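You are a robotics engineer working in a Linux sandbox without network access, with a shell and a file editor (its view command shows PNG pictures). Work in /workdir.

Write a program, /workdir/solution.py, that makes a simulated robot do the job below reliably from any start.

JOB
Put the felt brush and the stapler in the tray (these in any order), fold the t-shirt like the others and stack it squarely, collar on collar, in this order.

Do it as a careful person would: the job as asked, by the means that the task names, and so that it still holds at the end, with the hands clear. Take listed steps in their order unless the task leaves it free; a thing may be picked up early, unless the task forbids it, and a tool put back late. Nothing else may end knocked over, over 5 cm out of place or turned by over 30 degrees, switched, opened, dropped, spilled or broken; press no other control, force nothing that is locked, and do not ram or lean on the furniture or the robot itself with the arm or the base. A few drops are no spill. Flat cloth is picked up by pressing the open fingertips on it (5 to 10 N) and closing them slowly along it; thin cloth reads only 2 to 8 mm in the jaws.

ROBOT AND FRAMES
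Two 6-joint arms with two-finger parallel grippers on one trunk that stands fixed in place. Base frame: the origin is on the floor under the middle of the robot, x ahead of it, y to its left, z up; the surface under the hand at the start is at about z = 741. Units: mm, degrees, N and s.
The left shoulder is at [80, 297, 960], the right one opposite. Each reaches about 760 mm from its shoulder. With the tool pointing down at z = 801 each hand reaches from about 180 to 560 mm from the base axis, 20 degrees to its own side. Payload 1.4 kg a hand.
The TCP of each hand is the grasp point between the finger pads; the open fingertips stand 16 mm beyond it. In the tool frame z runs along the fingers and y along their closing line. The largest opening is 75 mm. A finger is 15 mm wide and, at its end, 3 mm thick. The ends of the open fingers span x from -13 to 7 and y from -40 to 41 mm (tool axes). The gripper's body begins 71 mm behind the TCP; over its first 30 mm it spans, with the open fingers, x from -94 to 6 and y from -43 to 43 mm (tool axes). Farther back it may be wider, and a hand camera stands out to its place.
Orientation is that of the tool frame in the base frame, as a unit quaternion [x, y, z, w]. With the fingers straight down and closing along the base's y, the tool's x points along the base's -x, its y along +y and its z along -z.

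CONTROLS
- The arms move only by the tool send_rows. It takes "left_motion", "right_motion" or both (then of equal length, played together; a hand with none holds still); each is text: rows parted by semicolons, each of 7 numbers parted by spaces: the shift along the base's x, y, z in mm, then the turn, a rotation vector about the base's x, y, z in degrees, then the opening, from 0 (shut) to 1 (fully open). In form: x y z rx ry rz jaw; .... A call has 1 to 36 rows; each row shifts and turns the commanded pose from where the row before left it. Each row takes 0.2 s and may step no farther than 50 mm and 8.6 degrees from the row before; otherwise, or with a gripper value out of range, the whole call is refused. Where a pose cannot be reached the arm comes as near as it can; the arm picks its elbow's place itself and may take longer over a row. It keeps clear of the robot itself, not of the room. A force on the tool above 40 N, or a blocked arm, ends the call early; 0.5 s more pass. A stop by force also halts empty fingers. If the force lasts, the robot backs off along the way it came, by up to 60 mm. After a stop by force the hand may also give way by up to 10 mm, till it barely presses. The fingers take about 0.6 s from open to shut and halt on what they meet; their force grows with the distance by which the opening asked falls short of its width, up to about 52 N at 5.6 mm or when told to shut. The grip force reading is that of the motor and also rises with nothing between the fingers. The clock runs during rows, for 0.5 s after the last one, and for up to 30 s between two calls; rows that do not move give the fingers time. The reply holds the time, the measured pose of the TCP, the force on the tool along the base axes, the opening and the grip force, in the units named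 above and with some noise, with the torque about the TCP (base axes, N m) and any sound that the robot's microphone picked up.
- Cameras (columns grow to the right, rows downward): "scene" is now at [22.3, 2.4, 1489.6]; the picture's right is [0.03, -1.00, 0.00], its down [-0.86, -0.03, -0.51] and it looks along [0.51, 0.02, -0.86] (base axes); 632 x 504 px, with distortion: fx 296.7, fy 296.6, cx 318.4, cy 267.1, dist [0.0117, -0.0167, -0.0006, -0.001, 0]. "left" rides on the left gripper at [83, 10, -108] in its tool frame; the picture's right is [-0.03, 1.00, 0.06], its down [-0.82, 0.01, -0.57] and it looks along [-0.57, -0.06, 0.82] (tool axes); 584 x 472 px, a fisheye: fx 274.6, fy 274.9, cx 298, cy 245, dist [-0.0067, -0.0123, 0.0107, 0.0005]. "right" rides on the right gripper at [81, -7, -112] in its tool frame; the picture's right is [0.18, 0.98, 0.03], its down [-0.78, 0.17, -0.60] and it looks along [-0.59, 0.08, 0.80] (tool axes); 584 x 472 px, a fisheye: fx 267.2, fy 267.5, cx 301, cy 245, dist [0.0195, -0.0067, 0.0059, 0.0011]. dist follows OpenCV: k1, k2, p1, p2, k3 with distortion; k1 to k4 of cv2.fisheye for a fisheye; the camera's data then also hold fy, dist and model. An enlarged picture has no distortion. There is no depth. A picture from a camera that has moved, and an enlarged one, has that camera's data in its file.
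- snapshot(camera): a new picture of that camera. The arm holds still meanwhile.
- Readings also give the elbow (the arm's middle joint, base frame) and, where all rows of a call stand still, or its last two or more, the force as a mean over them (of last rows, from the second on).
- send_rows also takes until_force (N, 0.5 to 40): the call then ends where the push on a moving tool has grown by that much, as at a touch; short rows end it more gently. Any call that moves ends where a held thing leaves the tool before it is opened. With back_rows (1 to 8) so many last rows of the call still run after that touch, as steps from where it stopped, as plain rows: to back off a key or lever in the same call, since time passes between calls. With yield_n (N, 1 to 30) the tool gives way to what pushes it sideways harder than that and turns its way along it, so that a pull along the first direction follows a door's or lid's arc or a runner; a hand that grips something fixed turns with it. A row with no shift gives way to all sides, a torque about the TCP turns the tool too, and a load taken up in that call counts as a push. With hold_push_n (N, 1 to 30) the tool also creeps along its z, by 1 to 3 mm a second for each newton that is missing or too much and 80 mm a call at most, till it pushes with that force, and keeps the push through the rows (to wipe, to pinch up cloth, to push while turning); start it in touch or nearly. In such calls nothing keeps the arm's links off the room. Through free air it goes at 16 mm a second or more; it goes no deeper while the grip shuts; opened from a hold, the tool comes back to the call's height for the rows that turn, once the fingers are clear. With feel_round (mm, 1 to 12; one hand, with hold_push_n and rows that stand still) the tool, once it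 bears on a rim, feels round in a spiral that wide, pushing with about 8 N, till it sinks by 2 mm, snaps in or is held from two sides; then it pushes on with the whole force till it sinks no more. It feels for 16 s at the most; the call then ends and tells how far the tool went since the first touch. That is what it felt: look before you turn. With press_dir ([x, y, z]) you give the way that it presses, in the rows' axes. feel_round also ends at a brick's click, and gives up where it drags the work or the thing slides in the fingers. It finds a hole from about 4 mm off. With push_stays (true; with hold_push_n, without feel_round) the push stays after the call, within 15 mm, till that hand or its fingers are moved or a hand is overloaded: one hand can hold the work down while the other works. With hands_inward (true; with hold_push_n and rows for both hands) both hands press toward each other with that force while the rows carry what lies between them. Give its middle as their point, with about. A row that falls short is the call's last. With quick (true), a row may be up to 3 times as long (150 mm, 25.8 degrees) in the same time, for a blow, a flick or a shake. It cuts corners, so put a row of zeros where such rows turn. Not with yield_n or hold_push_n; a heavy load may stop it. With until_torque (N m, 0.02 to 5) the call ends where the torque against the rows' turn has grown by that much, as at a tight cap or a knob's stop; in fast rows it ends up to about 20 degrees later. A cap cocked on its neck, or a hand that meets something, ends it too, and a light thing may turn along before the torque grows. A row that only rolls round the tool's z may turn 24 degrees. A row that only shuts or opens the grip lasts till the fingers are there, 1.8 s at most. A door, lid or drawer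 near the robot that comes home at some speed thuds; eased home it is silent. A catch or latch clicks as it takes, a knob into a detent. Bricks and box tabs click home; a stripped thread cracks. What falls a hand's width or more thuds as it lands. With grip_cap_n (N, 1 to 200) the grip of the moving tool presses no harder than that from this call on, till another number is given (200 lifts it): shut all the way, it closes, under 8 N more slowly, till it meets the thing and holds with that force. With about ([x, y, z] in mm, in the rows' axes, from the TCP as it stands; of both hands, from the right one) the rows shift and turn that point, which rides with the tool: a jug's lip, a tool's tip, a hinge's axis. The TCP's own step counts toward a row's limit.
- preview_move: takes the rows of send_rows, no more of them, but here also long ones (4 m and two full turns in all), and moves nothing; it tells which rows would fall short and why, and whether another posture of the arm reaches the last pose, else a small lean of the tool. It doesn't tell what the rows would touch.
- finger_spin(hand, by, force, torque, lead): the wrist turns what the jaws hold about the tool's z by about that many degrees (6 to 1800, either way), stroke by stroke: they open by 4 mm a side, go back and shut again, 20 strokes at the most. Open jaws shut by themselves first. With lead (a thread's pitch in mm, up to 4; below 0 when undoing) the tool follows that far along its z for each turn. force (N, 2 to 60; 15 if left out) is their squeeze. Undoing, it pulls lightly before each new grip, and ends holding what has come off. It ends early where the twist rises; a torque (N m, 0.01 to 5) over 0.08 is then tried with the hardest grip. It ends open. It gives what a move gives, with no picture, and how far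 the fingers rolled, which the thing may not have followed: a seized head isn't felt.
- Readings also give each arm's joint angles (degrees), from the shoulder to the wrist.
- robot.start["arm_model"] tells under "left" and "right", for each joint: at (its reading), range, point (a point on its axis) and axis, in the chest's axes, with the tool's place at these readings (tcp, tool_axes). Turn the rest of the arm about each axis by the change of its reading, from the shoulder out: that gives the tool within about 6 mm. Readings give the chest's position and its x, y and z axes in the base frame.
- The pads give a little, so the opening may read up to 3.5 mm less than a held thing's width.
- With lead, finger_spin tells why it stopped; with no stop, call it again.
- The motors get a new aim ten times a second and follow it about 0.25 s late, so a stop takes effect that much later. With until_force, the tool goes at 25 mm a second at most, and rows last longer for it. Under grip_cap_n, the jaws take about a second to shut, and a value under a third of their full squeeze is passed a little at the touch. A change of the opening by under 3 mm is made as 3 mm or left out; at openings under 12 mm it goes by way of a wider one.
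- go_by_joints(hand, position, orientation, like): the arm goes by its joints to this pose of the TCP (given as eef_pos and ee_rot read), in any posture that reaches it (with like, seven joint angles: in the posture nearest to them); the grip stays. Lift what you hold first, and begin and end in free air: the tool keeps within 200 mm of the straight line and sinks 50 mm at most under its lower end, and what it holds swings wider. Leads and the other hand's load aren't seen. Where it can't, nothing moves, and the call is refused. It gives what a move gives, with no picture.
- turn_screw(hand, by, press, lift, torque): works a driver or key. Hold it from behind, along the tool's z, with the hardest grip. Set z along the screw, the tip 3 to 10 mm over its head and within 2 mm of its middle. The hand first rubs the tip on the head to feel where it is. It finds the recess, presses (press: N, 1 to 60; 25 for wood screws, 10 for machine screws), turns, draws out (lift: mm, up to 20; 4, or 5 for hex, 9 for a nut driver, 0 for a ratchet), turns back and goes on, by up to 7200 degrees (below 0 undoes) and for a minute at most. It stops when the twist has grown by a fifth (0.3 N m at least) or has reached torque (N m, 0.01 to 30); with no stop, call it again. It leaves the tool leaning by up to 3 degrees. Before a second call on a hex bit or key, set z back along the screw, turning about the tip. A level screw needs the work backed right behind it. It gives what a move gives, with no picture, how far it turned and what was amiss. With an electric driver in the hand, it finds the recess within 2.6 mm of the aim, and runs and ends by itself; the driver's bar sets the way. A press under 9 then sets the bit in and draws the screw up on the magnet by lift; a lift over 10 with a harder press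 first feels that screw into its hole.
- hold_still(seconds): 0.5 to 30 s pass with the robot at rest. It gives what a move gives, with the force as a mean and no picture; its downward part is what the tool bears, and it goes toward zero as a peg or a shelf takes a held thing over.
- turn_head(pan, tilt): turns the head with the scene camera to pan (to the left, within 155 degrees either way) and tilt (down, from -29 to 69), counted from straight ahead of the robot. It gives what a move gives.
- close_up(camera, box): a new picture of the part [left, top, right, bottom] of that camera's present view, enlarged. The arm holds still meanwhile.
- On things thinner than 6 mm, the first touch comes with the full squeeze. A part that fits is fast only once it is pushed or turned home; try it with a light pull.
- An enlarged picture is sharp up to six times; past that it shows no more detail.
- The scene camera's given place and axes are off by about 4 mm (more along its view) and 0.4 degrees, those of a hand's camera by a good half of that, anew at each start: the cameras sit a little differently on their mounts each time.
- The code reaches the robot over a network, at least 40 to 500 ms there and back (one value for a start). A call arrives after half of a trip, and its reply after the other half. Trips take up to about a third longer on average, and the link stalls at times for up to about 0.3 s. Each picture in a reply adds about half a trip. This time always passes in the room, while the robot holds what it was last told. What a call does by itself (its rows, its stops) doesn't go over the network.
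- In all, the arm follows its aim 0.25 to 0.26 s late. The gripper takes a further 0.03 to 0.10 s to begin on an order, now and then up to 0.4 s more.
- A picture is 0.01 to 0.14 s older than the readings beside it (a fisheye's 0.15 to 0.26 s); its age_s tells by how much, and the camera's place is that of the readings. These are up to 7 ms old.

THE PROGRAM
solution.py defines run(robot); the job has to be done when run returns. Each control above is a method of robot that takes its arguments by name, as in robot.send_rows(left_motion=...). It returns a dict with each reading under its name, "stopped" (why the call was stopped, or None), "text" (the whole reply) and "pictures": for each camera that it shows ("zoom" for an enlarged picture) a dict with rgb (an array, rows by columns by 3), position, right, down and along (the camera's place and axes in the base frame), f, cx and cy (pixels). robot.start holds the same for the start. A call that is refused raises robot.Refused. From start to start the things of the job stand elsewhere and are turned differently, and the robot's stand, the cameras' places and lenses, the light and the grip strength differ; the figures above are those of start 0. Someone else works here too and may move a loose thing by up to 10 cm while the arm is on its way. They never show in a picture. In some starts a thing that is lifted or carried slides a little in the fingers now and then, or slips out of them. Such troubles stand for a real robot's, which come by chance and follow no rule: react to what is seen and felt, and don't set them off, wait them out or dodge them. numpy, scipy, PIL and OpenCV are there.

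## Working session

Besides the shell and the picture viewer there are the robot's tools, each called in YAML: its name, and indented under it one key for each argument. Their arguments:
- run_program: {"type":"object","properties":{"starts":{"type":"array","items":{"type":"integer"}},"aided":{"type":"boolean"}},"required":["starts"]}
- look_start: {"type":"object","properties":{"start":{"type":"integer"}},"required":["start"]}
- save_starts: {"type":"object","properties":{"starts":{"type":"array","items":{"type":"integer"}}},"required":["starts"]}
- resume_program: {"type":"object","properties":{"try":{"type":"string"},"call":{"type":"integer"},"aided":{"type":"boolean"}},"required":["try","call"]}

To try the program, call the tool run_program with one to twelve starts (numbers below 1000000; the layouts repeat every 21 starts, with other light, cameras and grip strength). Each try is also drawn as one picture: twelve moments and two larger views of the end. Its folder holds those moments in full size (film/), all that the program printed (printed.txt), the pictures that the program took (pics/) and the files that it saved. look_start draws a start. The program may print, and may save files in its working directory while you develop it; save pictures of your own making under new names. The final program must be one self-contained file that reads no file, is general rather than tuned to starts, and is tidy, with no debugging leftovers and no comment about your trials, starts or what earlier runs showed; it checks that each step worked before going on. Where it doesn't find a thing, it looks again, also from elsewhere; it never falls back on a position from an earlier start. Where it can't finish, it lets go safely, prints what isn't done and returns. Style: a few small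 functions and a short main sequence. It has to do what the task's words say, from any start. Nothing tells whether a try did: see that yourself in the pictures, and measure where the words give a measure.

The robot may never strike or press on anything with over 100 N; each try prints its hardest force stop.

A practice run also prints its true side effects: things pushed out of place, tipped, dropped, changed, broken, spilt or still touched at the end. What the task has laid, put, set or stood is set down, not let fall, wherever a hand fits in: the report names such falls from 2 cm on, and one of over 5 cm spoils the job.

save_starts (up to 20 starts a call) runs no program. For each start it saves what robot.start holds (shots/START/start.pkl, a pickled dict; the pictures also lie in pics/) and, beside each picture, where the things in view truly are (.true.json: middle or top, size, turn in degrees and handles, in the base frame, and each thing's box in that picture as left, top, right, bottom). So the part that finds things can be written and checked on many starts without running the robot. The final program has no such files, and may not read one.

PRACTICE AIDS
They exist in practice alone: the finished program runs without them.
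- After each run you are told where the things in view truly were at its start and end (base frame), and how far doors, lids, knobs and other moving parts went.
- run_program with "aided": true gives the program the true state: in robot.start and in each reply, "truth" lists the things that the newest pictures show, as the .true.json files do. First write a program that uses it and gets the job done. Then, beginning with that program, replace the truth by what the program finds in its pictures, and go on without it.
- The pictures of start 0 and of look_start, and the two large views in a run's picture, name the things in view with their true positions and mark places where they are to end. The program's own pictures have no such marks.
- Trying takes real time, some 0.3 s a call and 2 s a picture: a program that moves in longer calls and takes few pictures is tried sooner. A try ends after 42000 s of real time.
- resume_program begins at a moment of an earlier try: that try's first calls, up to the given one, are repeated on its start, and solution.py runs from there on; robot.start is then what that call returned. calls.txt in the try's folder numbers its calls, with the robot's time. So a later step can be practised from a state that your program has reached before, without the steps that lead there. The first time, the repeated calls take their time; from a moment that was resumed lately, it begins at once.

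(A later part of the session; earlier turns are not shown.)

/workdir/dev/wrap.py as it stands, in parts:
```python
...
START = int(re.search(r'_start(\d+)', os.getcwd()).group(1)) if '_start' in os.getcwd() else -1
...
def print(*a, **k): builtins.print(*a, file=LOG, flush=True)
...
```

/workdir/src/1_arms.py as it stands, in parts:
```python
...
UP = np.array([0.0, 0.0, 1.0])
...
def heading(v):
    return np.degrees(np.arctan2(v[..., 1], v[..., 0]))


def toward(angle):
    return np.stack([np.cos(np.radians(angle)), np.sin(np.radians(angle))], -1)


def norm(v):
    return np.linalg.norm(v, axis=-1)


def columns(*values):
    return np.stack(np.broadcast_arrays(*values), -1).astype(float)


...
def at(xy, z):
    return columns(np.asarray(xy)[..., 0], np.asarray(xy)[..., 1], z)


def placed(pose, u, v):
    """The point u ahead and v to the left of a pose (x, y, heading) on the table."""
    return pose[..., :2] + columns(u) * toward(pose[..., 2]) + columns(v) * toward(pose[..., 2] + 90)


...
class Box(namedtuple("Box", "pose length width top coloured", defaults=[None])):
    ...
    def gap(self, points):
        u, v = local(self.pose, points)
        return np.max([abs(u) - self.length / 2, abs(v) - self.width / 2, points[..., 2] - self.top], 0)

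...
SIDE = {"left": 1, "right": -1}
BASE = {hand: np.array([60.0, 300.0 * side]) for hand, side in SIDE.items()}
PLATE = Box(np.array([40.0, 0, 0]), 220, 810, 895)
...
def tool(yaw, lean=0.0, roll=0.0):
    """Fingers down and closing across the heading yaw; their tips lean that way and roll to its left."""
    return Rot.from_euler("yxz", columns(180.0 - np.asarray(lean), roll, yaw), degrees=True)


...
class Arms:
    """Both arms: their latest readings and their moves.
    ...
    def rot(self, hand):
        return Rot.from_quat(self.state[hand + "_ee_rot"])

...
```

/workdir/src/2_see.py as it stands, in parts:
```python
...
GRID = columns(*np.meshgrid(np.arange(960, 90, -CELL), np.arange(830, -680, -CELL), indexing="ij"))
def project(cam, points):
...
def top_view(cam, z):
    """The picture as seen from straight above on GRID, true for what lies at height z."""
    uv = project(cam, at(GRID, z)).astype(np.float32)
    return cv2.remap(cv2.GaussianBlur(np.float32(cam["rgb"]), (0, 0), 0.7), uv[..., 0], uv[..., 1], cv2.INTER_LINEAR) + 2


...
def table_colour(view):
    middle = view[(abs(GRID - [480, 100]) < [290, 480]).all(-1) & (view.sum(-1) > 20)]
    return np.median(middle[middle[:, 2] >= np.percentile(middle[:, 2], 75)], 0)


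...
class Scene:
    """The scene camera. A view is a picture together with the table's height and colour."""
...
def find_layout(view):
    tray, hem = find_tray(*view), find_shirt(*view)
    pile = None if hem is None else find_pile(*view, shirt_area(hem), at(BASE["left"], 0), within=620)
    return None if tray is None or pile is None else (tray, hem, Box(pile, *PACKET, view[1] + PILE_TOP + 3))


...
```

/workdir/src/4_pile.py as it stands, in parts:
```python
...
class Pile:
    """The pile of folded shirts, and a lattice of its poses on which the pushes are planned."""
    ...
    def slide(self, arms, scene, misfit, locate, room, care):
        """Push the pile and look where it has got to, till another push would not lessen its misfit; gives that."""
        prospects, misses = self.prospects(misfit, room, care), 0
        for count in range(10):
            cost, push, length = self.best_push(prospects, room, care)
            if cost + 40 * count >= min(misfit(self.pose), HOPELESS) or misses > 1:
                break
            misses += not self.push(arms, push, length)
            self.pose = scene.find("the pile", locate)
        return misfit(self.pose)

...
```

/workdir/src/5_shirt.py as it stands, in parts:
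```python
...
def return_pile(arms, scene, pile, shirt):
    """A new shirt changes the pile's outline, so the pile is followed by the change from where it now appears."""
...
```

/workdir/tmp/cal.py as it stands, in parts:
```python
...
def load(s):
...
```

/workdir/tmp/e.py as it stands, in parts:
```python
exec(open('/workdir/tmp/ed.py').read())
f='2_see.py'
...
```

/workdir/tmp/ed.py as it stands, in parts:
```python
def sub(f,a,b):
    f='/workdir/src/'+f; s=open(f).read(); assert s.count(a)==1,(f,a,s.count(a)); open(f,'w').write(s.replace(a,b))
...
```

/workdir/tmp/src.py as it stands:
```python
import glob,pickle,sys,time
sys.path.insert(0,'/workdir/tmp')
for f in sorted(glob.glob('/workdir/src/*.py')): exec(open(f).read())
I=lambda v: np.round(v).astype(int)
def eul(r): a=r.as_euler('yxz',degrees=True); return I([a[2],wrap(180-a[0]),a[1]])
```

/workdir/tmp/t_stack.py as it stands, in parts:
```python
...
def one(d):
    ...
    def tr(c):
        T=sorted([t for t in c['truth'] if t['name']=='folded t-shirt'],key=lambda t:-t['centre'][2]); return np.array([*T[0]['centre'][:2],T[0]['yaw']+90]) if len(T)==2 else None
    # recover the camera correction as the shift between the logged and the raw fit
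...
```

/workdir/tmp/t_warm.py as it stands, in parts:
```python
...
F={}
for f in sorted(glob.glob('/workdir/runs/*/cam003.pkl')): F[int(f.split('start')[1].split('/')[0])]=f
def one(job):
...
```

View /workdir/tmp/a.png

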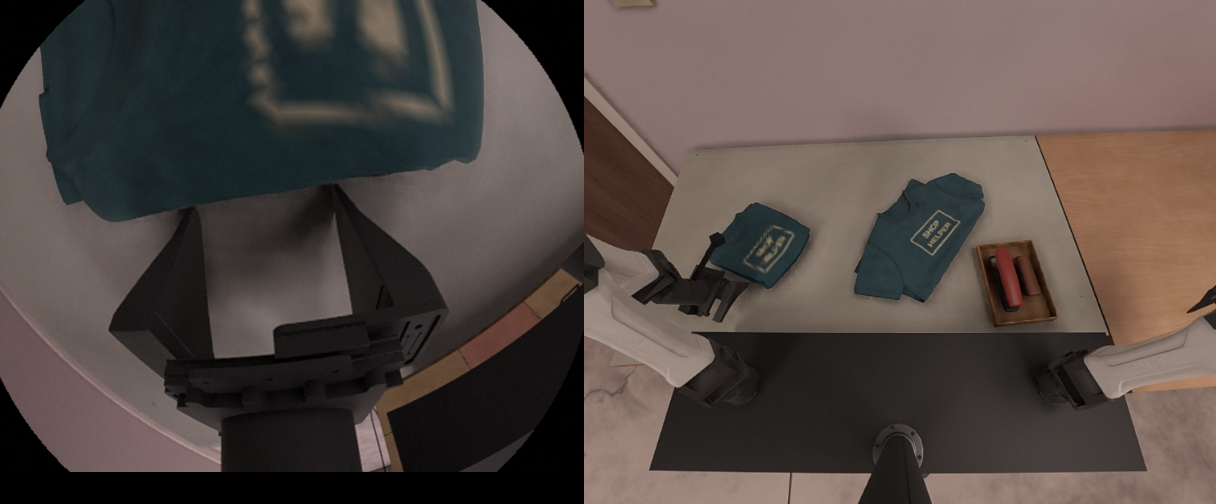

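```bash
cd /workdir && python3 - <<'E'
import pickle
exec(open('/workdir/tmp/src.py').read())
s=pickle.load(open('/workdir/shots/0/start.pkl','rb'))['arm_model']['left']; print(str(s)[:900])
def joints(hand, tip, rot):
    x, y, z = np.moveaxis(rot.as_matrix(), -1, 0)
    wrist = tip - 182.4 * z - 44.0 * x - at(BASE[hand], 960)
    out = at(toward(heading(wrist)), 0)
    pitch = np.arctan2((z * out).sum(-1), -z[..., 2])
    normal = columns(np.cos(pitch)) * out + columns(np.sin(pitch)) * UP
    r, h = norm(wrist[..., :2]) - 20.0 - 74.0 * np.sin(pitch), wrist[..., 2] + 74.0 * np.cos(pitch)
    bend = np.arccos(np.clip((r * r + h * h - 264.0 ** 2 - 252.2 ** 2) / (2 * 264.0 * 252.2), -1, 1))
    shoulder = np.arctan2(r, h) - np.arctan2(252.2 * np.sin(bend), 264.0 + 252.2 * np.cos(bend))
    shoulder, elbow, pitch, swing, roll = np.degrees([shoulder, bend + 0.24, pitch, np.arcsin(np.cross(out, z)[..., 2].clip(-1, 1)), np.arctan2((y * normal).sum(-1), -(x * normal).sum(-1))])
    return np.round([heading(wrist),shoulder,elbow,180-pitch-shoulder-elbow,swing,roll],1)
for tip,r in (([318,449,756],(158,-18,-6)),([279,489,755],(139,-16,0)),([291,458,755],(147,-16,0)),([307,430,755],(156,-16,0)),([317,417,754],(160,-8,0)),([327,404,753],(164,0,0)),([294,495,750],(140,-14,-4)),([352,365,744],(133,-15,-2)),([337,243,739],(-140,-17,4)),([405,206,741],(-120,-13,3)),([361,217,745],(-130,-14,2)),([340,318,740],(-90,-12,3))):
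    print(tip,r,joints('left',np.array(tip,float),tool(*r)))
E
grep -h -A1 '^< feel_table' runs/03[056]*/log.txt | grep -c 'joint 6';  grep -h -A1 '^< feel_table' runs/03[056]*/log.txt | grep -c 'send_'; grep -h -A1 '^< feel_table' runs/03[056]*/log.txt | grep -o 'R([-0-9]*,[-0-9]*,[-0-9]*)' | sed 's/.*,//;s/)//' | sort -n | uniq -c | tr '\n' ';'
```

```text
{'at': [9.54, 15.49, 0.0, 86.93, 77.46, 89.83, 9.57], 'range': [[-148.0, 173.0], [-88.0, 118.0], [0.0, 0.0], [2.0, 175.0], [-88.0, 88.0], [2.0, 178.0], [-118.0, 118.0]], 'point': [[60.0, 300.0, -40.9], [79.7, 296.7, 0.0], [79.7, 296.7, 0.0], [149.2, 285.0, 254.4], [397.9, 243.2, 260.3], [437.0, 236.7, 186.4], [398.1, 243.1, 151.0]], 'axis': [[0.0, 0.0, -1.0], [0.1657, 0.9862, 0.0], [0.0, 0.0, 0.0], [0.1657, 0.9862, 0.0], [0.1657, 0.9862, 0.0], [0.9862, -0.1657, 0.0021], [-0.0016, 0.0033, 1.0]], 'slides': [False, False, False, False, False, False, False], 'tcp': [354.3, 242.6, 20.0], 'tool_axes': [[-1.0, -0.0005, -0.0016], [-0.0005, 1.0, -0.0033], [0.0016, -0.0033, -1.0]]}
[318, 449, 756] (158, -18, -6) [  46.7   18.1  148.2    1.5  -14.6 -112. ]
[279, 489, 755] (139, -16, 0) [ 59.2  27.8 129.   26.1 -15.7 -79.4]
[291, 458, 755] (147, -16, 0) [ 53.7  22.4 138.5  18.1 -16.  -93.5]
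[307, 430, 755] (156, -16, 0) [  45.9   18.   146.1   10.2  -15.  -110.8]
[317, 417, 754] (160, -8, 0) [  36.2   16.3  144.2   15.    -6.6 -124.1]
[327, 404, 753] (164, 0, 0) [  27.3   18.   138.9   23.1    0.  -136.7]
[294, 495, 750] (140, -14, -4) [ 56.5  27.1 131.1  19.5 -14.4 -83.3]
[352, 365, 744] (133, -15, -2) [  29.2   24.   140.    10.4  -14.1 -104.2]
[337, 243, 739] (-140, -17, 4) [-29.2  21.3 149.9  -1.1  14.4 111.5]
[405, 206, 741] (-120, -13, 3) [-28.8  35.  119.   22.8  12.9  91.3]
[361, 217, 745] (-130, -14, 2) [-31.2  26.6 134.   15.3  13.5  99.1]
[340, 318, 740] (-90, -12, 3) [-13.1  27.3 133.5  19.   12.4  76.6]
0
216
      1 -9;      5 -6;      3 -5;      4 -4;      7 -3;      9 -2;     34 -1;     44 -0;     39 0;     30 1;     14 2;      7 3;      6 4;      2 5;      7 6;      2 7;      1 8;      1 9;
```

```bash
cd /workdir && sed -i "s/'!'\*stop/'!'*int(stop)/" tmp/t_back.py && time V=3 python3 tmp/t_back.py 17 | cut -c1-260 | tail -14;  python3 tmp/t_back.py
```

```text
   [33  5 16  3] n90 k-0.4 L125!>[322 350  22] n90 k-0.2 L140>[296 501  -6] n180 k-0.2 L30>[269 510  -7]
   [18 15 29  4] n90 k-0.4 L180>[317 437   0] n90 k-0.2 L45>[326 492 -15] n270 k0.3 L15>[323 477  -8] n180 k-0.1 L65>[263 496 -17]
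   [17 19 34  5] n90 k-0.4 L160>[320 357   6] n90 k-0.1 L125!>[321 448  -2] n90 k-0.4 L30>[324 467  -8] n180 k-0.2 L50>[271 481 -12] n180 k-0.4 L20>[244 489 -21]
   [15  4 -3  4] n0 k-0.2 L105>[417 354  64] n90 k-0.3 L175>[292 478  13] n90 k-0.4 L20>[290 493   6] n180 k-0.4 L35>[257 494  -6]
   [6 9 0 3] n90 k-0.4 L180>[315 410  -6] n90 k-0.1 L60>[326 466 -17] n180 k0.1 L70>[252 482 -11]
   [19  9  3  5] n90 k-0.4 L180>[304 386   0] n90 k-0.1 L95>[300 470 -11] n180 k-0.1 L40>[274 477 -15] n90 k0.4 L20>[275 485 -11] n180 k0.0 L20>[275 485 -11]
   [12  7  3  3] n90 k-0.4 L170>[320 358  10] n90 k-0.1 L125>[326 484  -4] n180 k-0.1 L75>[255 491  -9]
17 d 16 max 33  turn 12 max 20  room 17 min -3  pushes 3.9 max 9  bad 4 of 60
17 d 16 max 33  turn 12 max 20  room 17 min -3  pushes 3.9 max 9  bad 4 of 60
20 d 13 max 30  turn 5 max 12  room 37 min 9  pushes 2.5 max 6  bad 0 of 60
19 d 12 max 23  turn 4 max 12  room 35 min 17  pushes 2.4 max 4  bad 0 of 60
7 d 13 max 25  turn 5 max 13  room 60 min 26  pushes 2.8 max 5  bad 0 of 60
0 d 11 max 25  turn 4 max 16  room 50 min 27  pushes 2.5 max 4  bad 0 of 60
8 d 13 max 31  turn 4 max 15  room 77 min 49  pushes 3.2 max 5  bad 0 of 60
16 d 12 max 23  turn 4 max 16  room 33 min 7  pushes 2.9 max 5  bad 0 of 60
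18 d 13 max 36  turn 5 max 16  room 183 min 152  pushes 3.5 max 6  bad 0 of 60
12 d 12 max 24  turn 4 max 12  room 78 min 56  pushes 2.8 max 5  bad 0 of 60
15 d 12 max 25  turn 4 max 16  room 46 min 21  pushes 3.0 max 6  bad 0 of 60
11 d 13 max 28  turn 5 max 16  room 91 min 60  pushes 3.4 max 5  bad 0 of 60
9 d 13 max 29  turn 4 max 14  room 128 min 107  pushes 2.6 max 6  bad 0 of 60
real	0m21.715s
user	0m20.812s
sys	0m0.580s
```

```bash
cd /workdir && python3 - <<'E'
exec(open('/workdir/tmp/ed.py').read())
sub('4_pile.py','''        near_edge = placed(poses[..., None, :], [-140, -125, -125], [-107, -54, 0])
        room = PLATE.gap(at(near_edge, 0)).min(-1)
''','''        near_corner = placed(poses[..., None, :], [-70, -95, -120, -140, -133, -127, -125], [-112, -112, -112, -107, -80, -50, -10])
        room = PLATE.gap(at(near_corner, 0)).min(-1)
''')
import pickle,glob
exec(open('/workdir/tmp/src.py').read())
from PIL import Image, ImageDraw
W=Image.new('RGB',(1400,600))
for i,f in enumerate((sorted(glob.glob('runs/036_start479/cam*.pkl'))[-1],'runs/037_start448/cam008.pkl')):
    c=pickle.load(open(f,'rb')); im=Image.fromarray(np.uint8(255*(c['rgb']/255)**.6)); D=ImageDraw.Draw(im)
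    for z,col in ((895,'yellow'),(815,'red')):
        D.line([tuple(p) for p in project(c,np.vstack([np.linspace([150,200,z],[150,405,z],20),np.linspace([150,405,z],[60,405,z],20)]))],fill=col)
    im.thumbnail((800,600)); W.paste(im,(800*i,0))
W.save('tmp/a.png')
E
N=150 V=3 python3 tmp/t_back.py 17 | cut -c1-260 | tail -14
```

```text
   [24  8  2  2] n90 k-0.4 L120>[322 366  28] n90 k-0.2 L115!>[281 472   6]
   [29  3 -2  3] n90 k-0.4 L175!>[323 379  23] n90 k-0.2 L110>[298 486  -6] n180 k0.4 L25>[285 487   1]
   [12 13  1  5] n90 k-0.3 L180>[311 441   7] n180 k0.2 L25>[300 440   9] n90 k0.1 L40>[292 480  19] n180 k-0.4 L20>[286 479  17] n180 k-0.2 L25>[268 476  11]
   [20 12 -1  2] n90 k-0.4 L180!>[279 382  -1] n90 k0.1 L100>[269 495  10]
   [16 11 -5  3] n90 k-0.4 L180>[307 407   1] n90 k0.1 L70>[301 477  10] n180 k0.1 L35>[267 467   9]
   [12 13 -5  2] n90 k-0.4 L165>[275 411  14] n90 k0.0 L55>[262 468  11]
   [18 11  0  3] n90 k-0.3 L150>[345 393  25] n90 k-0.1 L110!>[315 496  16] n180 k-0.2 L40>[271 491   9]
   [ 8 15  1  3] n90 k-0.4 L175>[308 349   5] n90 k0.0 L125>[297 485   2] n180 k0.3 L25>[264 481  13]
   [23 11  2  3] n90 k-0.3 L170>[276 415  26] n270 k-0.4 L40>[291 376   9] n90 k0.0 L105!>[274 465   9]
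   [21  9  2  2] n90 k-0.4 L150>[299 402   6] n90 k0.0 L75>[278 481   7]
   [22  6 -8  5] n90 k-0.4 L150>[304 341  14] n90 k0.0 L130>[256 459  15] n270 k0.2 L55>[274 408  23] n270 k-0.4 L30>[286 374   5] n90 k0.0 L100>[275 466   4]
   [ 7 12 -7  5] n90 k-0.3 L125!>[327 362  26] n90 k-0.2 L120>[287 478  -5] n180 k0.4 L20>[266 477   4] n270 k0.3 L15>[268 450  13] n90 k-0.2 L15>[263 476  10]
   [21 12 -6  8] n90 k-0.3 L180>[284 354   7] n90 k0.0 L120>[251 475   9] n90 k-0.2 L20>[249 503   6] n270 k0.3 L80>[281 427  31] n90 k-0.4 L40>[263 467  11] n90 k0.1 L15>[258 491   9] n270 k0.2 L15>[260 466  10] n270 k0.0 L15>[263 459  10]
17 d 20 max 38  turn 15 max 24  room 12 min -8  pushes 3.6 max 9  bad 23 of 150
```

View /workdir/tmp/a.png

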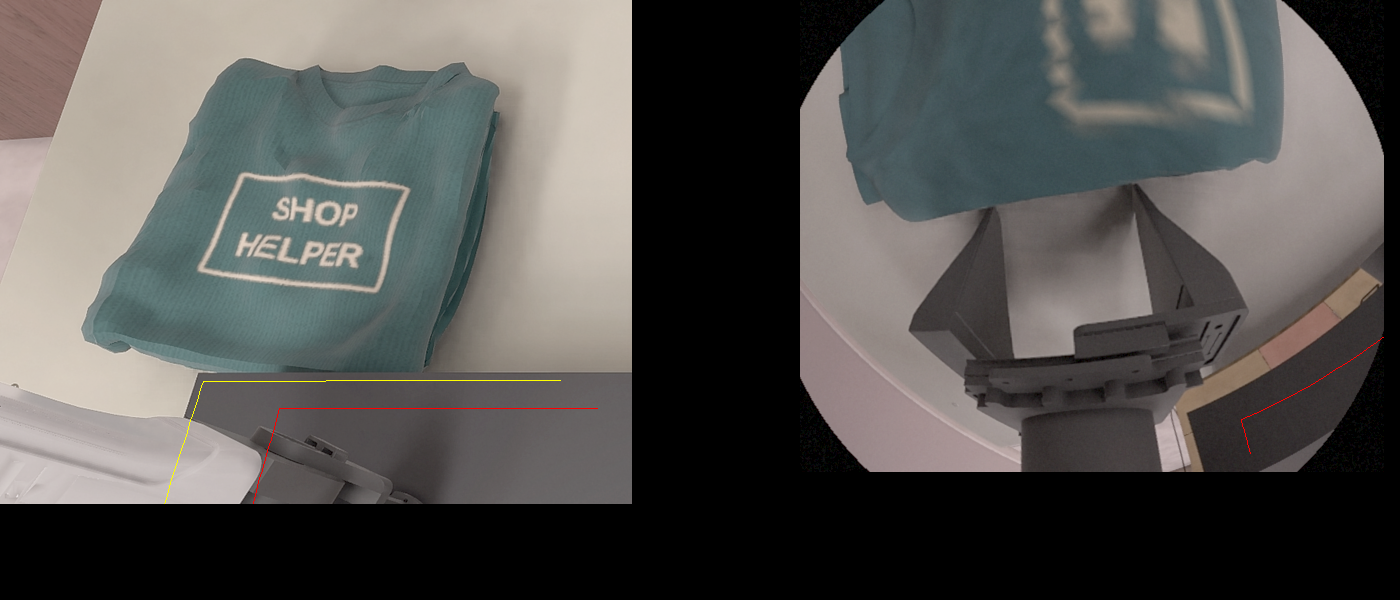

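```bash
cd /workdir && python3 - <<'E'
import pickle,glob
exec(open('/workdir/tmp/src.py').read())
F={}
for f in sorted(glob.glob('/workdir/runs/*/cam003.pkl')): F[int(f.split('start')[1].split('/')[0])]=f
R=[]
for s,f in F.items():
    c=pickle.load(open(f,'rb'))
    if c['rgb'].shape[0]!=504: continue
    g=np.float32(c['rgb']).mean(-1)
    def edge(P):
        uv=project(c,P).astype(np.float32); v=cv2.remap(g,uv[...,0],uv[...,1],cv2.INTER_LINEAR); d=np.gradient(ndimage.gaussian_filter1d(v.mean(1),1.5)); return d.argmax()
    xs=np.arange(125,185.); ys=np.arange(380,440.)
    R.append((s,xs[edge(at(columns(*np.meshgrid(xs,np.arange(-350,350,5.),indexing='ij')),895))],ys[edge(at(columns(*np.meshgrid(ys,np.arange(128,140,2.),indexing='ij')[::-1]),895))]))
R=np.array(R); print(np.median(R[:,1:],0),R[:,1:].std(0),R[np.isin(R[:,0],(479,458,437))])
for d in sorted(glob.glob('runs/0[1-3]*_start*')):
    P=sorted(glob.glob(d+'/cam*.pkl'))
    if not P: continue
    T=pickle.load(open(P[-1],'rb')).get('truth') or []
    p=[t for t in T if t['name']=='folded t-shirt']; sh=[t for t in T if t['name']=='t-shirt']
    if p and sh and sh[0]['centre'][2]>770:
        q=min(sh[0]['corners'],key=lambda q:q[0]+max(q[1]-405,0))
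        if q[0]<200: p=max(p,key=lambda t:t['centre'][2]); print(d,p['centre'],p['yaw']+90,q,sh[0]['top_z'])
E
cat dev/s_touch.py dev/s_near.py | head -40; cat runs/036_start479/printed.txt | head
```

```text
[155.  407.5] [3.34501988 8.51881808] [[437. 153. 394.]
 [458. 155. 393.]
 [479. 155. 410.]]
runs/011_start2 [337.0, 468.0, 779.0] 12.0 [177.0, 582.0, 763.0] 835.0
runs/014_start105 [324.0, 517.0, 772.0] 4.0 [176.0, 414.0, 796.0] 835.0
runs/014_start122 [345.0, 184.0, 766.0] 32.0 [185.0, 260.0, 1104.0] 1179.0
runs/017_start227 [268.0, 467.0, 766.0] -1.0 [168.0, 374.0, 796.0] 825.0
runs/027_start227 [308.0, 464.0, 766.0] -2.0 [177.0, 398.0, 801.0] 812.0
runs/030_start227 [297.0, 476.0, 766.0] -2.0 [173.0, 383.0, 806.0] 823.0
runs/036_start457 [332.0, 414.0, 768.0] -12.0 [194.0, 342.0, 794.0] 819.0
runs/036_start458 [299.0, 472.0, 766.0] -1.0 [178.0, 377.0, 797.0] 820.0
runs/036_start479 [298.0, 436.0, 766.0] -3.0 [160.0, 338.0, 795.0] 824.0


def zoom(robot, hand, p, r):
    c = robot.snapshot(camera=hand)['pictures'][hand]
    u, v = project(c, np.array(p, float))
    robot.close_up(camera=hand, box=[int(max(u - r, 0)), int(max(v - 0.7 * r, 0)), int(min(u + r, 583)), int(min(v + 0.7 * r, 471))])


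def stage(robot):
    arms = Arms(robot)
    arms.opening = dict(left=45, right=45)
    arms.travel({'right': (np.array([300.0, 200, 780]), tool(85, 15))}, 75)
    zoom(robot, 'right', [262, 400, 790], 130)
    arms.park(['right'])
    arms.travel({'left': (np.array([300.0, 300, 790]), tool(75, 20))}, 75)
    zoom(robot, 'left', [262, 400, 790], 200)
    arms.park(['left'])


def stage(robot):
    arms = Arms(robot)
    for name, P, v, z, roll, opening in (('pinch', np.array([440, -80, 62.]), 104, 790, 0, 60), ('pile', np.array([400, 250, 72.]), 94, 830, 20, 10), ('turn', np.array([400, 250, 72.]), -138, 975, 0, 10)):
        for lr, ll in ((27, -12), (30, -8), (31, -4), (36, -8)):
            arms.travel({'right': (at(placed(P, -100, v), z), tool(P[2], lr, -roll)), 'left': (at(placed(P, 110, v), z), tool(P[2], ll, -roll))}, opening)
            d = norm(arms.tip('left') - arms.tip('right'))
            r = robot.r.preview_move(left_motion=';'.join(['%.2f %.2f 0 0 0 0 %.2f' % (*(-5 * toward(P[2])), opening / 75)] * 24))
            builtins.print(name, lr, ll, '%.0f' % d, r['text'][:150].replace('\n', ' '))
```

```bash
cd /workdir && python3 - <<'E'
exec(open('/workdir/tmp/ed.py').read())
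sub('4_pile.py','5 * np.maximum(16 - room, 0) ** 2','6 * np.maximum(19 - room, 0) ** 2')
E
N=150 python3 tmp/t_back.py 17 20 16 19; cat > dev/s_back.py <<'E'


def stage(robot):
    import glob
    L = open(sorted(glob.glob('/workdir/runs/036_start%d/log.txt' % START))[0]).read().split('\n') if False else None
    z, home, pose = DATA[START]
    arms, scene = Arms(robot), Scene(robot); arms.state.update(robot.hold_still(seconds=0.5)); arms.opening = {h: 45 for h in SIDE}
    scene.z = z
    pile = Pile(np.array(home, float), z); pile.pose = np.array(pose, float)
    try: return_pile(arms, scene, pile, np.zeros(GRID.shape[:2], bool))
    except Stuck as e: builtins.print(e)
E
python3 - <<'E' >> dev/s_back.py
import pickle
exec(open('/workdir/tmp/src.py').read())
D={}
for s in (479,458,449):
    d='/workdir/runs/036_start%d'%s; L=open(d+'/log.txt').read().split('\n')
    z=float(re.findall(r'[\d.]+',next(l for l in L if l.startswith('> feel_table')))[0])
    i0=next(k for k,l in enumerate(L) if l.startswith('> fold_in')); i1=next(k for k,l in enumerate(L) if l.startswith('> fold_onto'))
    n=[int(l.split()[0][1:]) for l in L[:i0] if 'snaps scene' in l][-1]; c=pickle.load(open(d+'/cam%03d.pkl'%n,'rb'))
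    home=find_layout((c,z,table_colour(top_view(c,z))))[2].pose
    D[s]=(z,home.round(1).tolist(),[float(x) for x in re.findall(r'-?[\d.]+',[l for l in L[:i1] if l.startswith('= find_pile')][-1])[:3]])
print('DATA =',D)
E
tail -1 dev/s_back.py; for s in 479 458 449; do grep -B4 '^> return_pile' runs/036_start$s/log.txt | grep '#' | tail -1 | cut -c1-50; done; ./build.sh back
```

```text
17 d 24 max 127  turn 15 max 23  room 15 min -13  pushes 3.8 max 10  bad 16 of 150
20 d 13 max 29  turn 4 max 12  room 38 min 15  pushes 2.2 max 4  bad 0 of 150
16 d 12 max 26  turn 4 max 14  room 34 min 10  pushes 2.9 max 6  bad 0 of 150
19 d 12 max 27  turn 4 max 13  room 37 min 10  pushes 2.6 max 5  bad 0 of 150
DATA = {479: (737.6, [255.7, 472.0, -1.2], [409.0, 246.0, 74.1]), 458: (737.8, [255.6, 468.4, -1.7], [413.0, 244.0, 71.5]), 449: (734.2, [360.9, 584.3, -5.9], [410.0, 300.0, 83.5])}
  #139 t-1.0 r1871 close scene
  #148 t-1.0 r1656 close scene
  #156 t-1.0 r1857 close scene
1108 solution.py
```

```bash
cd /workdir && N=150 V=0 python3 tmp/t_back.py 17 | cut -c1-330 | tail -17
```

```text
   [19 11  1  3] n90 k-0.4 L155>[312 367   7] n90 k0.0 L120>[294 494   8] n180 k0.1 L20>[273 489   9]
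   [19 10  3  3] n90 k-0.3 L175>[315 365  12] n90 k0.0 L120>[306 491  15] n180 k-0.1 L35>[276 482   8]
   [21 10 -1  7] n90 k-0.3 L125!>[345 347  26] n90 k-0.1 L145>[310 489  12] n180 k-0.1 L30>[288 488  10] n180 k-0.2 L15>[276 486   6] n270 k0.2 L15>[279 462  14] n90 k-0.3 L20>[272 486   4] n270 k0.3 L15>[273 466   8]
   [21  7 -3  3] n90 k-0.3 L165>[291 439   9] n90 k-0.1 L35>[289 478   1] n180 k0.4 L20>[278 477   5]
   [18 13  1  4] n90 k-0.4 L180>[288 399   0] n90 k0.1 L75>[290 491   9] n180 k-0.2 L20>[265 487   3] n270 k0.3 L15>[267 464  11]
   [20 10  3  3] n90 k-0.4 L160!>[291 344  20] n90 k-0.3 L75>[283 418  -1] n90 k0.2 L60>[276 485   8]
   [19 12  1  3] n90 k-0.4 L145!>[323 332  29] n90 k-0.1 L150>[275 476  17] n90 k-0.4 L15>[271 492  10]
   [21 13  3  3] n90 k-0.4 L110>[339 364  38] n90 k-0.2 L125>[267 480   8] n270 k0.2 L15>[269 462  11]
   [ 24   7 -13  10] n90 k-0.4 L125!>[319 327  38] n90 k-0.3 L115>[282 437  -4] n90 k0.4 L40>[280 476  18] n180 k-0.4 L15>[256 472  12] n90 k0.4 L15>[252 487  18] n270 k-0.3 L20>[255 464  10] n90 k0.2 L15>[252 478  12] n270 k0.1 L15>[257 458  17] n270 k0.2 L50>[280 408  31] n90 k-0.4 L45>[267 457   5]
   [ 18   7 -11   3] n0 k0.0 L125!>[419 379  79] n90 k-0.4 L160>[309 498   5] n180 k0.1 L35>[270 492   5]
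   [  3  12 -10   9] n90 k-0.4 L160>[299 357   6] n90 k0.1 L125>[256 483  13] n270 k0.0 L15>[260 465  11] n90 k0.3 L15>[256 479  13] n270 k-0.1 L15>[261 462  11] n90 k0.1 L20>[256 483  16] n270 k-0.2 L15>[259 470  12] n90 k0.0 L15>[255 497  12] n270 k0.0 L15>[259 481  10]
   [ 4 13 -7  6] n90 k-0.4 L165>[322 334  13] n90 k0.0 L155>[288 488  12] n180 k-0.3 L20>[262 481   2] n270 k0.4 L25>[264 455  11] n90 k-0.2 L15>[264 470   7] n90 k0.3 L15>[260 481  11]
   [20 10 -2 10] n90 k-0.4 L145>[307 342   4] n90 k0.1 L135>[292 479  21] n180 k-0.4 L25>[262 472   9] n270 k0.1 L15>[264 449   9] n90 k0.0 L20>[260 474   9] n270 k0.1 L15>[261 445  10] n90 k0.2 L20>[257 467  16] n270 k0.2 L60>[282 402  34] n270 k-0.4 L35>[297 359  17] n90 k-0.1 L110>[272 465   8]
   [127  14  33  10] n90 k-0.4 L160!>[303 305  25] n90 k-0.3 L100>[298 403  -8] n90 k0.3 L75>[297 480  22] n180 k-0.4 L30>[259 468  10] n270 k0.0 L15>[262 444  10] n90 k0.1 L25>[256 477  10] n270 k-0.1 L15>[261 452  10] n90 k0.2 L15>[258 462  14] n270 k0.3 L55>[286 401  33] n270 k-0.4 L30>[306 362  12]
   [15  9 -4  4] n90 k-0.4 L160>[307 382  -3] n90 k0.1 L100>[290 499   5] n180 k0.1 L20>[270 496   7] n270 k0.2 L15>[272 479   7]
   [45  9 20  6] n90 k-0.4 L180>[277 400   8] n90 k-0.2 L40>[276 435  -1] n90 k0.4 L35>[265 469  14] n270 k0.3 L60>[287 410  32] n270 k-0.3 L55>[309 361  19] n90 k-0.1 L100>[296 456   7]
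17 d 24 max 127  turn 15 max 23  room 15 min -13  pushes 3.8 max 10  bad 16 of 150
```

```bash
cd /workdir && python3 - <<'E'
exec(open('/workdir/tmp/ed.py').read())
sub('4_pile.py','for count in range(10):','for count in range(13):')
E
./build.sh back
```

```text
1108 solution.py
```

resume_program:
  try: "036_start479"
  call: 139
  aided: true

```text
start 479: the program ran to its end; ended at 394 s after 39 calls; force stops 0; side effects: none; picture: runs/038_start479/film.png
truly, at the start (base frame, mm): felt brush middle [496.0, -263.0, 751.0], turned -75.0 degrees; tray top [321.0, -313.0, 740.0], turned 102.0 degrees; stapler middle [639.0, 417.0, 750.0], turned 172.0 degrees; t-shirt middle [427.0, 102.0, 738.0], its own corners (two of the hem, then the upper outer ends) [[294.0, 167.0, 750.0], [178.0, -96.0, 737.0], [571.0, -161.0, 738.0], [531.0, 386.0, 737.0]], the middle of its top edge [648.0, 120.0, 736.0], 100% lying open; folded t-shirt middle [257.0, 479.0, 766.0], turned -92.0 degrees; folded t-shirt middle [267.0, 477.0, 745.0], turned -94.0 degrees; tray middle [321.0, -313.0, 749.0], turned -78.0 degrees; stapler arm middle [638.0, 417.0, 775.0], turned to -0.0 degrees (shut 0.0, open 9.0)
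truly, at the end (base frame, mm): felt brush middle [328.0, -334.0, 756.0], turned -164.0 degrees; tray top [321.0, -313.0, 740.0], turned 102.0 degrees; stapler middle [318.0, -287.0, 755.0], turned -164.0 degrees; t-shirt middle [289.0, 470.0, 787.0], its own corners (two of the hem, then the upper outer ends) [[370.0, 526.0, 778.0], [366.0, 465.0, 779.0], [296.0, 518.0, 777.0], [331.0, 468.0, 781.0]], the middle of its top edge [418.0, 492.0, 778.0], 30% lying open; folded t-shirt middle [298.0, 471.0, 766.0], turned -76.0 degrees; folded t-shirt middle [308.0, 478.0, 745.0], turned -73.0 degrees; stapler arm middle [316.0, -287.0, 780.0], turned to -0.0 degrees (shut 0.0, open 9.0); tray middle [321.0, -313.0, 749.0], turned -78.0 degrees
truly, parts that move: stapler arm turns from 0 (shut) to 9 (open) degrees: -0 at the start, -0 to -0 on the way, -0 at the end
```

```bash
cd /workdir && grep 'find_pile\|> push\|snaps\|slide' runs/038_start479/log.txt | sed 's/\[T t-shir[^T]*//; s/\[T [st][^T]*//g; s/\[T felt[^T]*//' | cut -c1-170
```

```text
> slide (<435x755>)
> push ([90.0 -0.4])
  #11 t-1.0 r1030 snaps scene T folded [341 328 766] y10] T folded [351 334 745] y13]
= find_pile [334 321 5.8] cpu0.1
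> push ([90.0 0.2])
  #20 t-1.0 r1081 snaps scene T folded [316 427 766] y29] [T folded [322 429 745] y32]
= find_pile [308 417 25.6] cpu0.1
> push ([90.0 -0.2])
  #29 t-1.0 r1118 snaps scene T folded [311 472 766] y14] [T folded [319 479 745] y17]
= find_pile [304 466 8.0] cpu0.0
> push ([180 0.2])
  #38 t-1.0 r1156 snaps scene T folded [298 471 766] y14] [T folded [308 478 745] y17]
= find_pile [292 465 7.9] cpu0.1
< slide 1657.0 cpu2.2
```

```bash
cd /workdir && python3 - <<'E'
exec(open('/workdir/tmp/ed.py').read())
sub('4_pile.py','(1200 * off ** 2 + 3000 * off ** 4).sum(-1) + 6 * np.maximum(19 - room, 0) ** 2','(1200 * off ** 2 + 4000 * off ** 4).sum(-1) + 6 * np.maximum(15 - room, 0) ** 2')
E
N=100 python3 tmp/t_back.py; ./build.sh && python3 dev/smoke.py 036_start444; python3 -m pyflakes solution.py 2>&1 | head; awk 'length>130' solution.py | wc -l; cp -r src tmp/src_039
```

```text
17 d 20 max 35  turn 14 max 21  room 11 min -7  pushes 3.6 max 10  bad 19 of 100
20 d 12 max 27  turn 4 max 15  room 36 min 14  pushes 2.5 max 4  bad 0 of 100
19 d 12 max 23  turn 4 max 13  room 35 min 9  pushes 2.5 max 4  bad 0 of 100
7 d 12 max 24  turn 4 max 16  room 61 min 26  pushes 2.7 max 5  bad 0 of 100
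0 d 12 max 27  turn 4 max 16  room 50 min 24  pushes 2.6 max 6  bad 0 of 100
8 d 13 max 31  turn 4 max 15  room 77 min 55  pushes 3.2 max 5  bad 0 of 100
16 d 13 max 28  turn 4 max 16  room 33 min 7  pushes 2.9 max 5  bad 0 of 100
18 d 13 max 35  turn 4 max 16  room 184 min 160  pushes 3.6 max 6  bad 0 of 100
12 d 12 max 30  turn 4 max 12  room 78 min 56  pushes 2.8 max 4  bad 0 of 100
15 d 12 max 27  turn 4 max 16  room 49 min 10  pushes 2.9 max 6  bad 0 of 100
11 d 12 max 28  turn 5 max 15  room 91 min 65  pushes 3.4 max 5  bad 0 of 100
9 d 13 max 30  turn 4 max 15  room 127 min 105  pushes 2.8 max 7  bad 0 of 100
1020 solution.py
python3.13: No module named pyflakes
5
```

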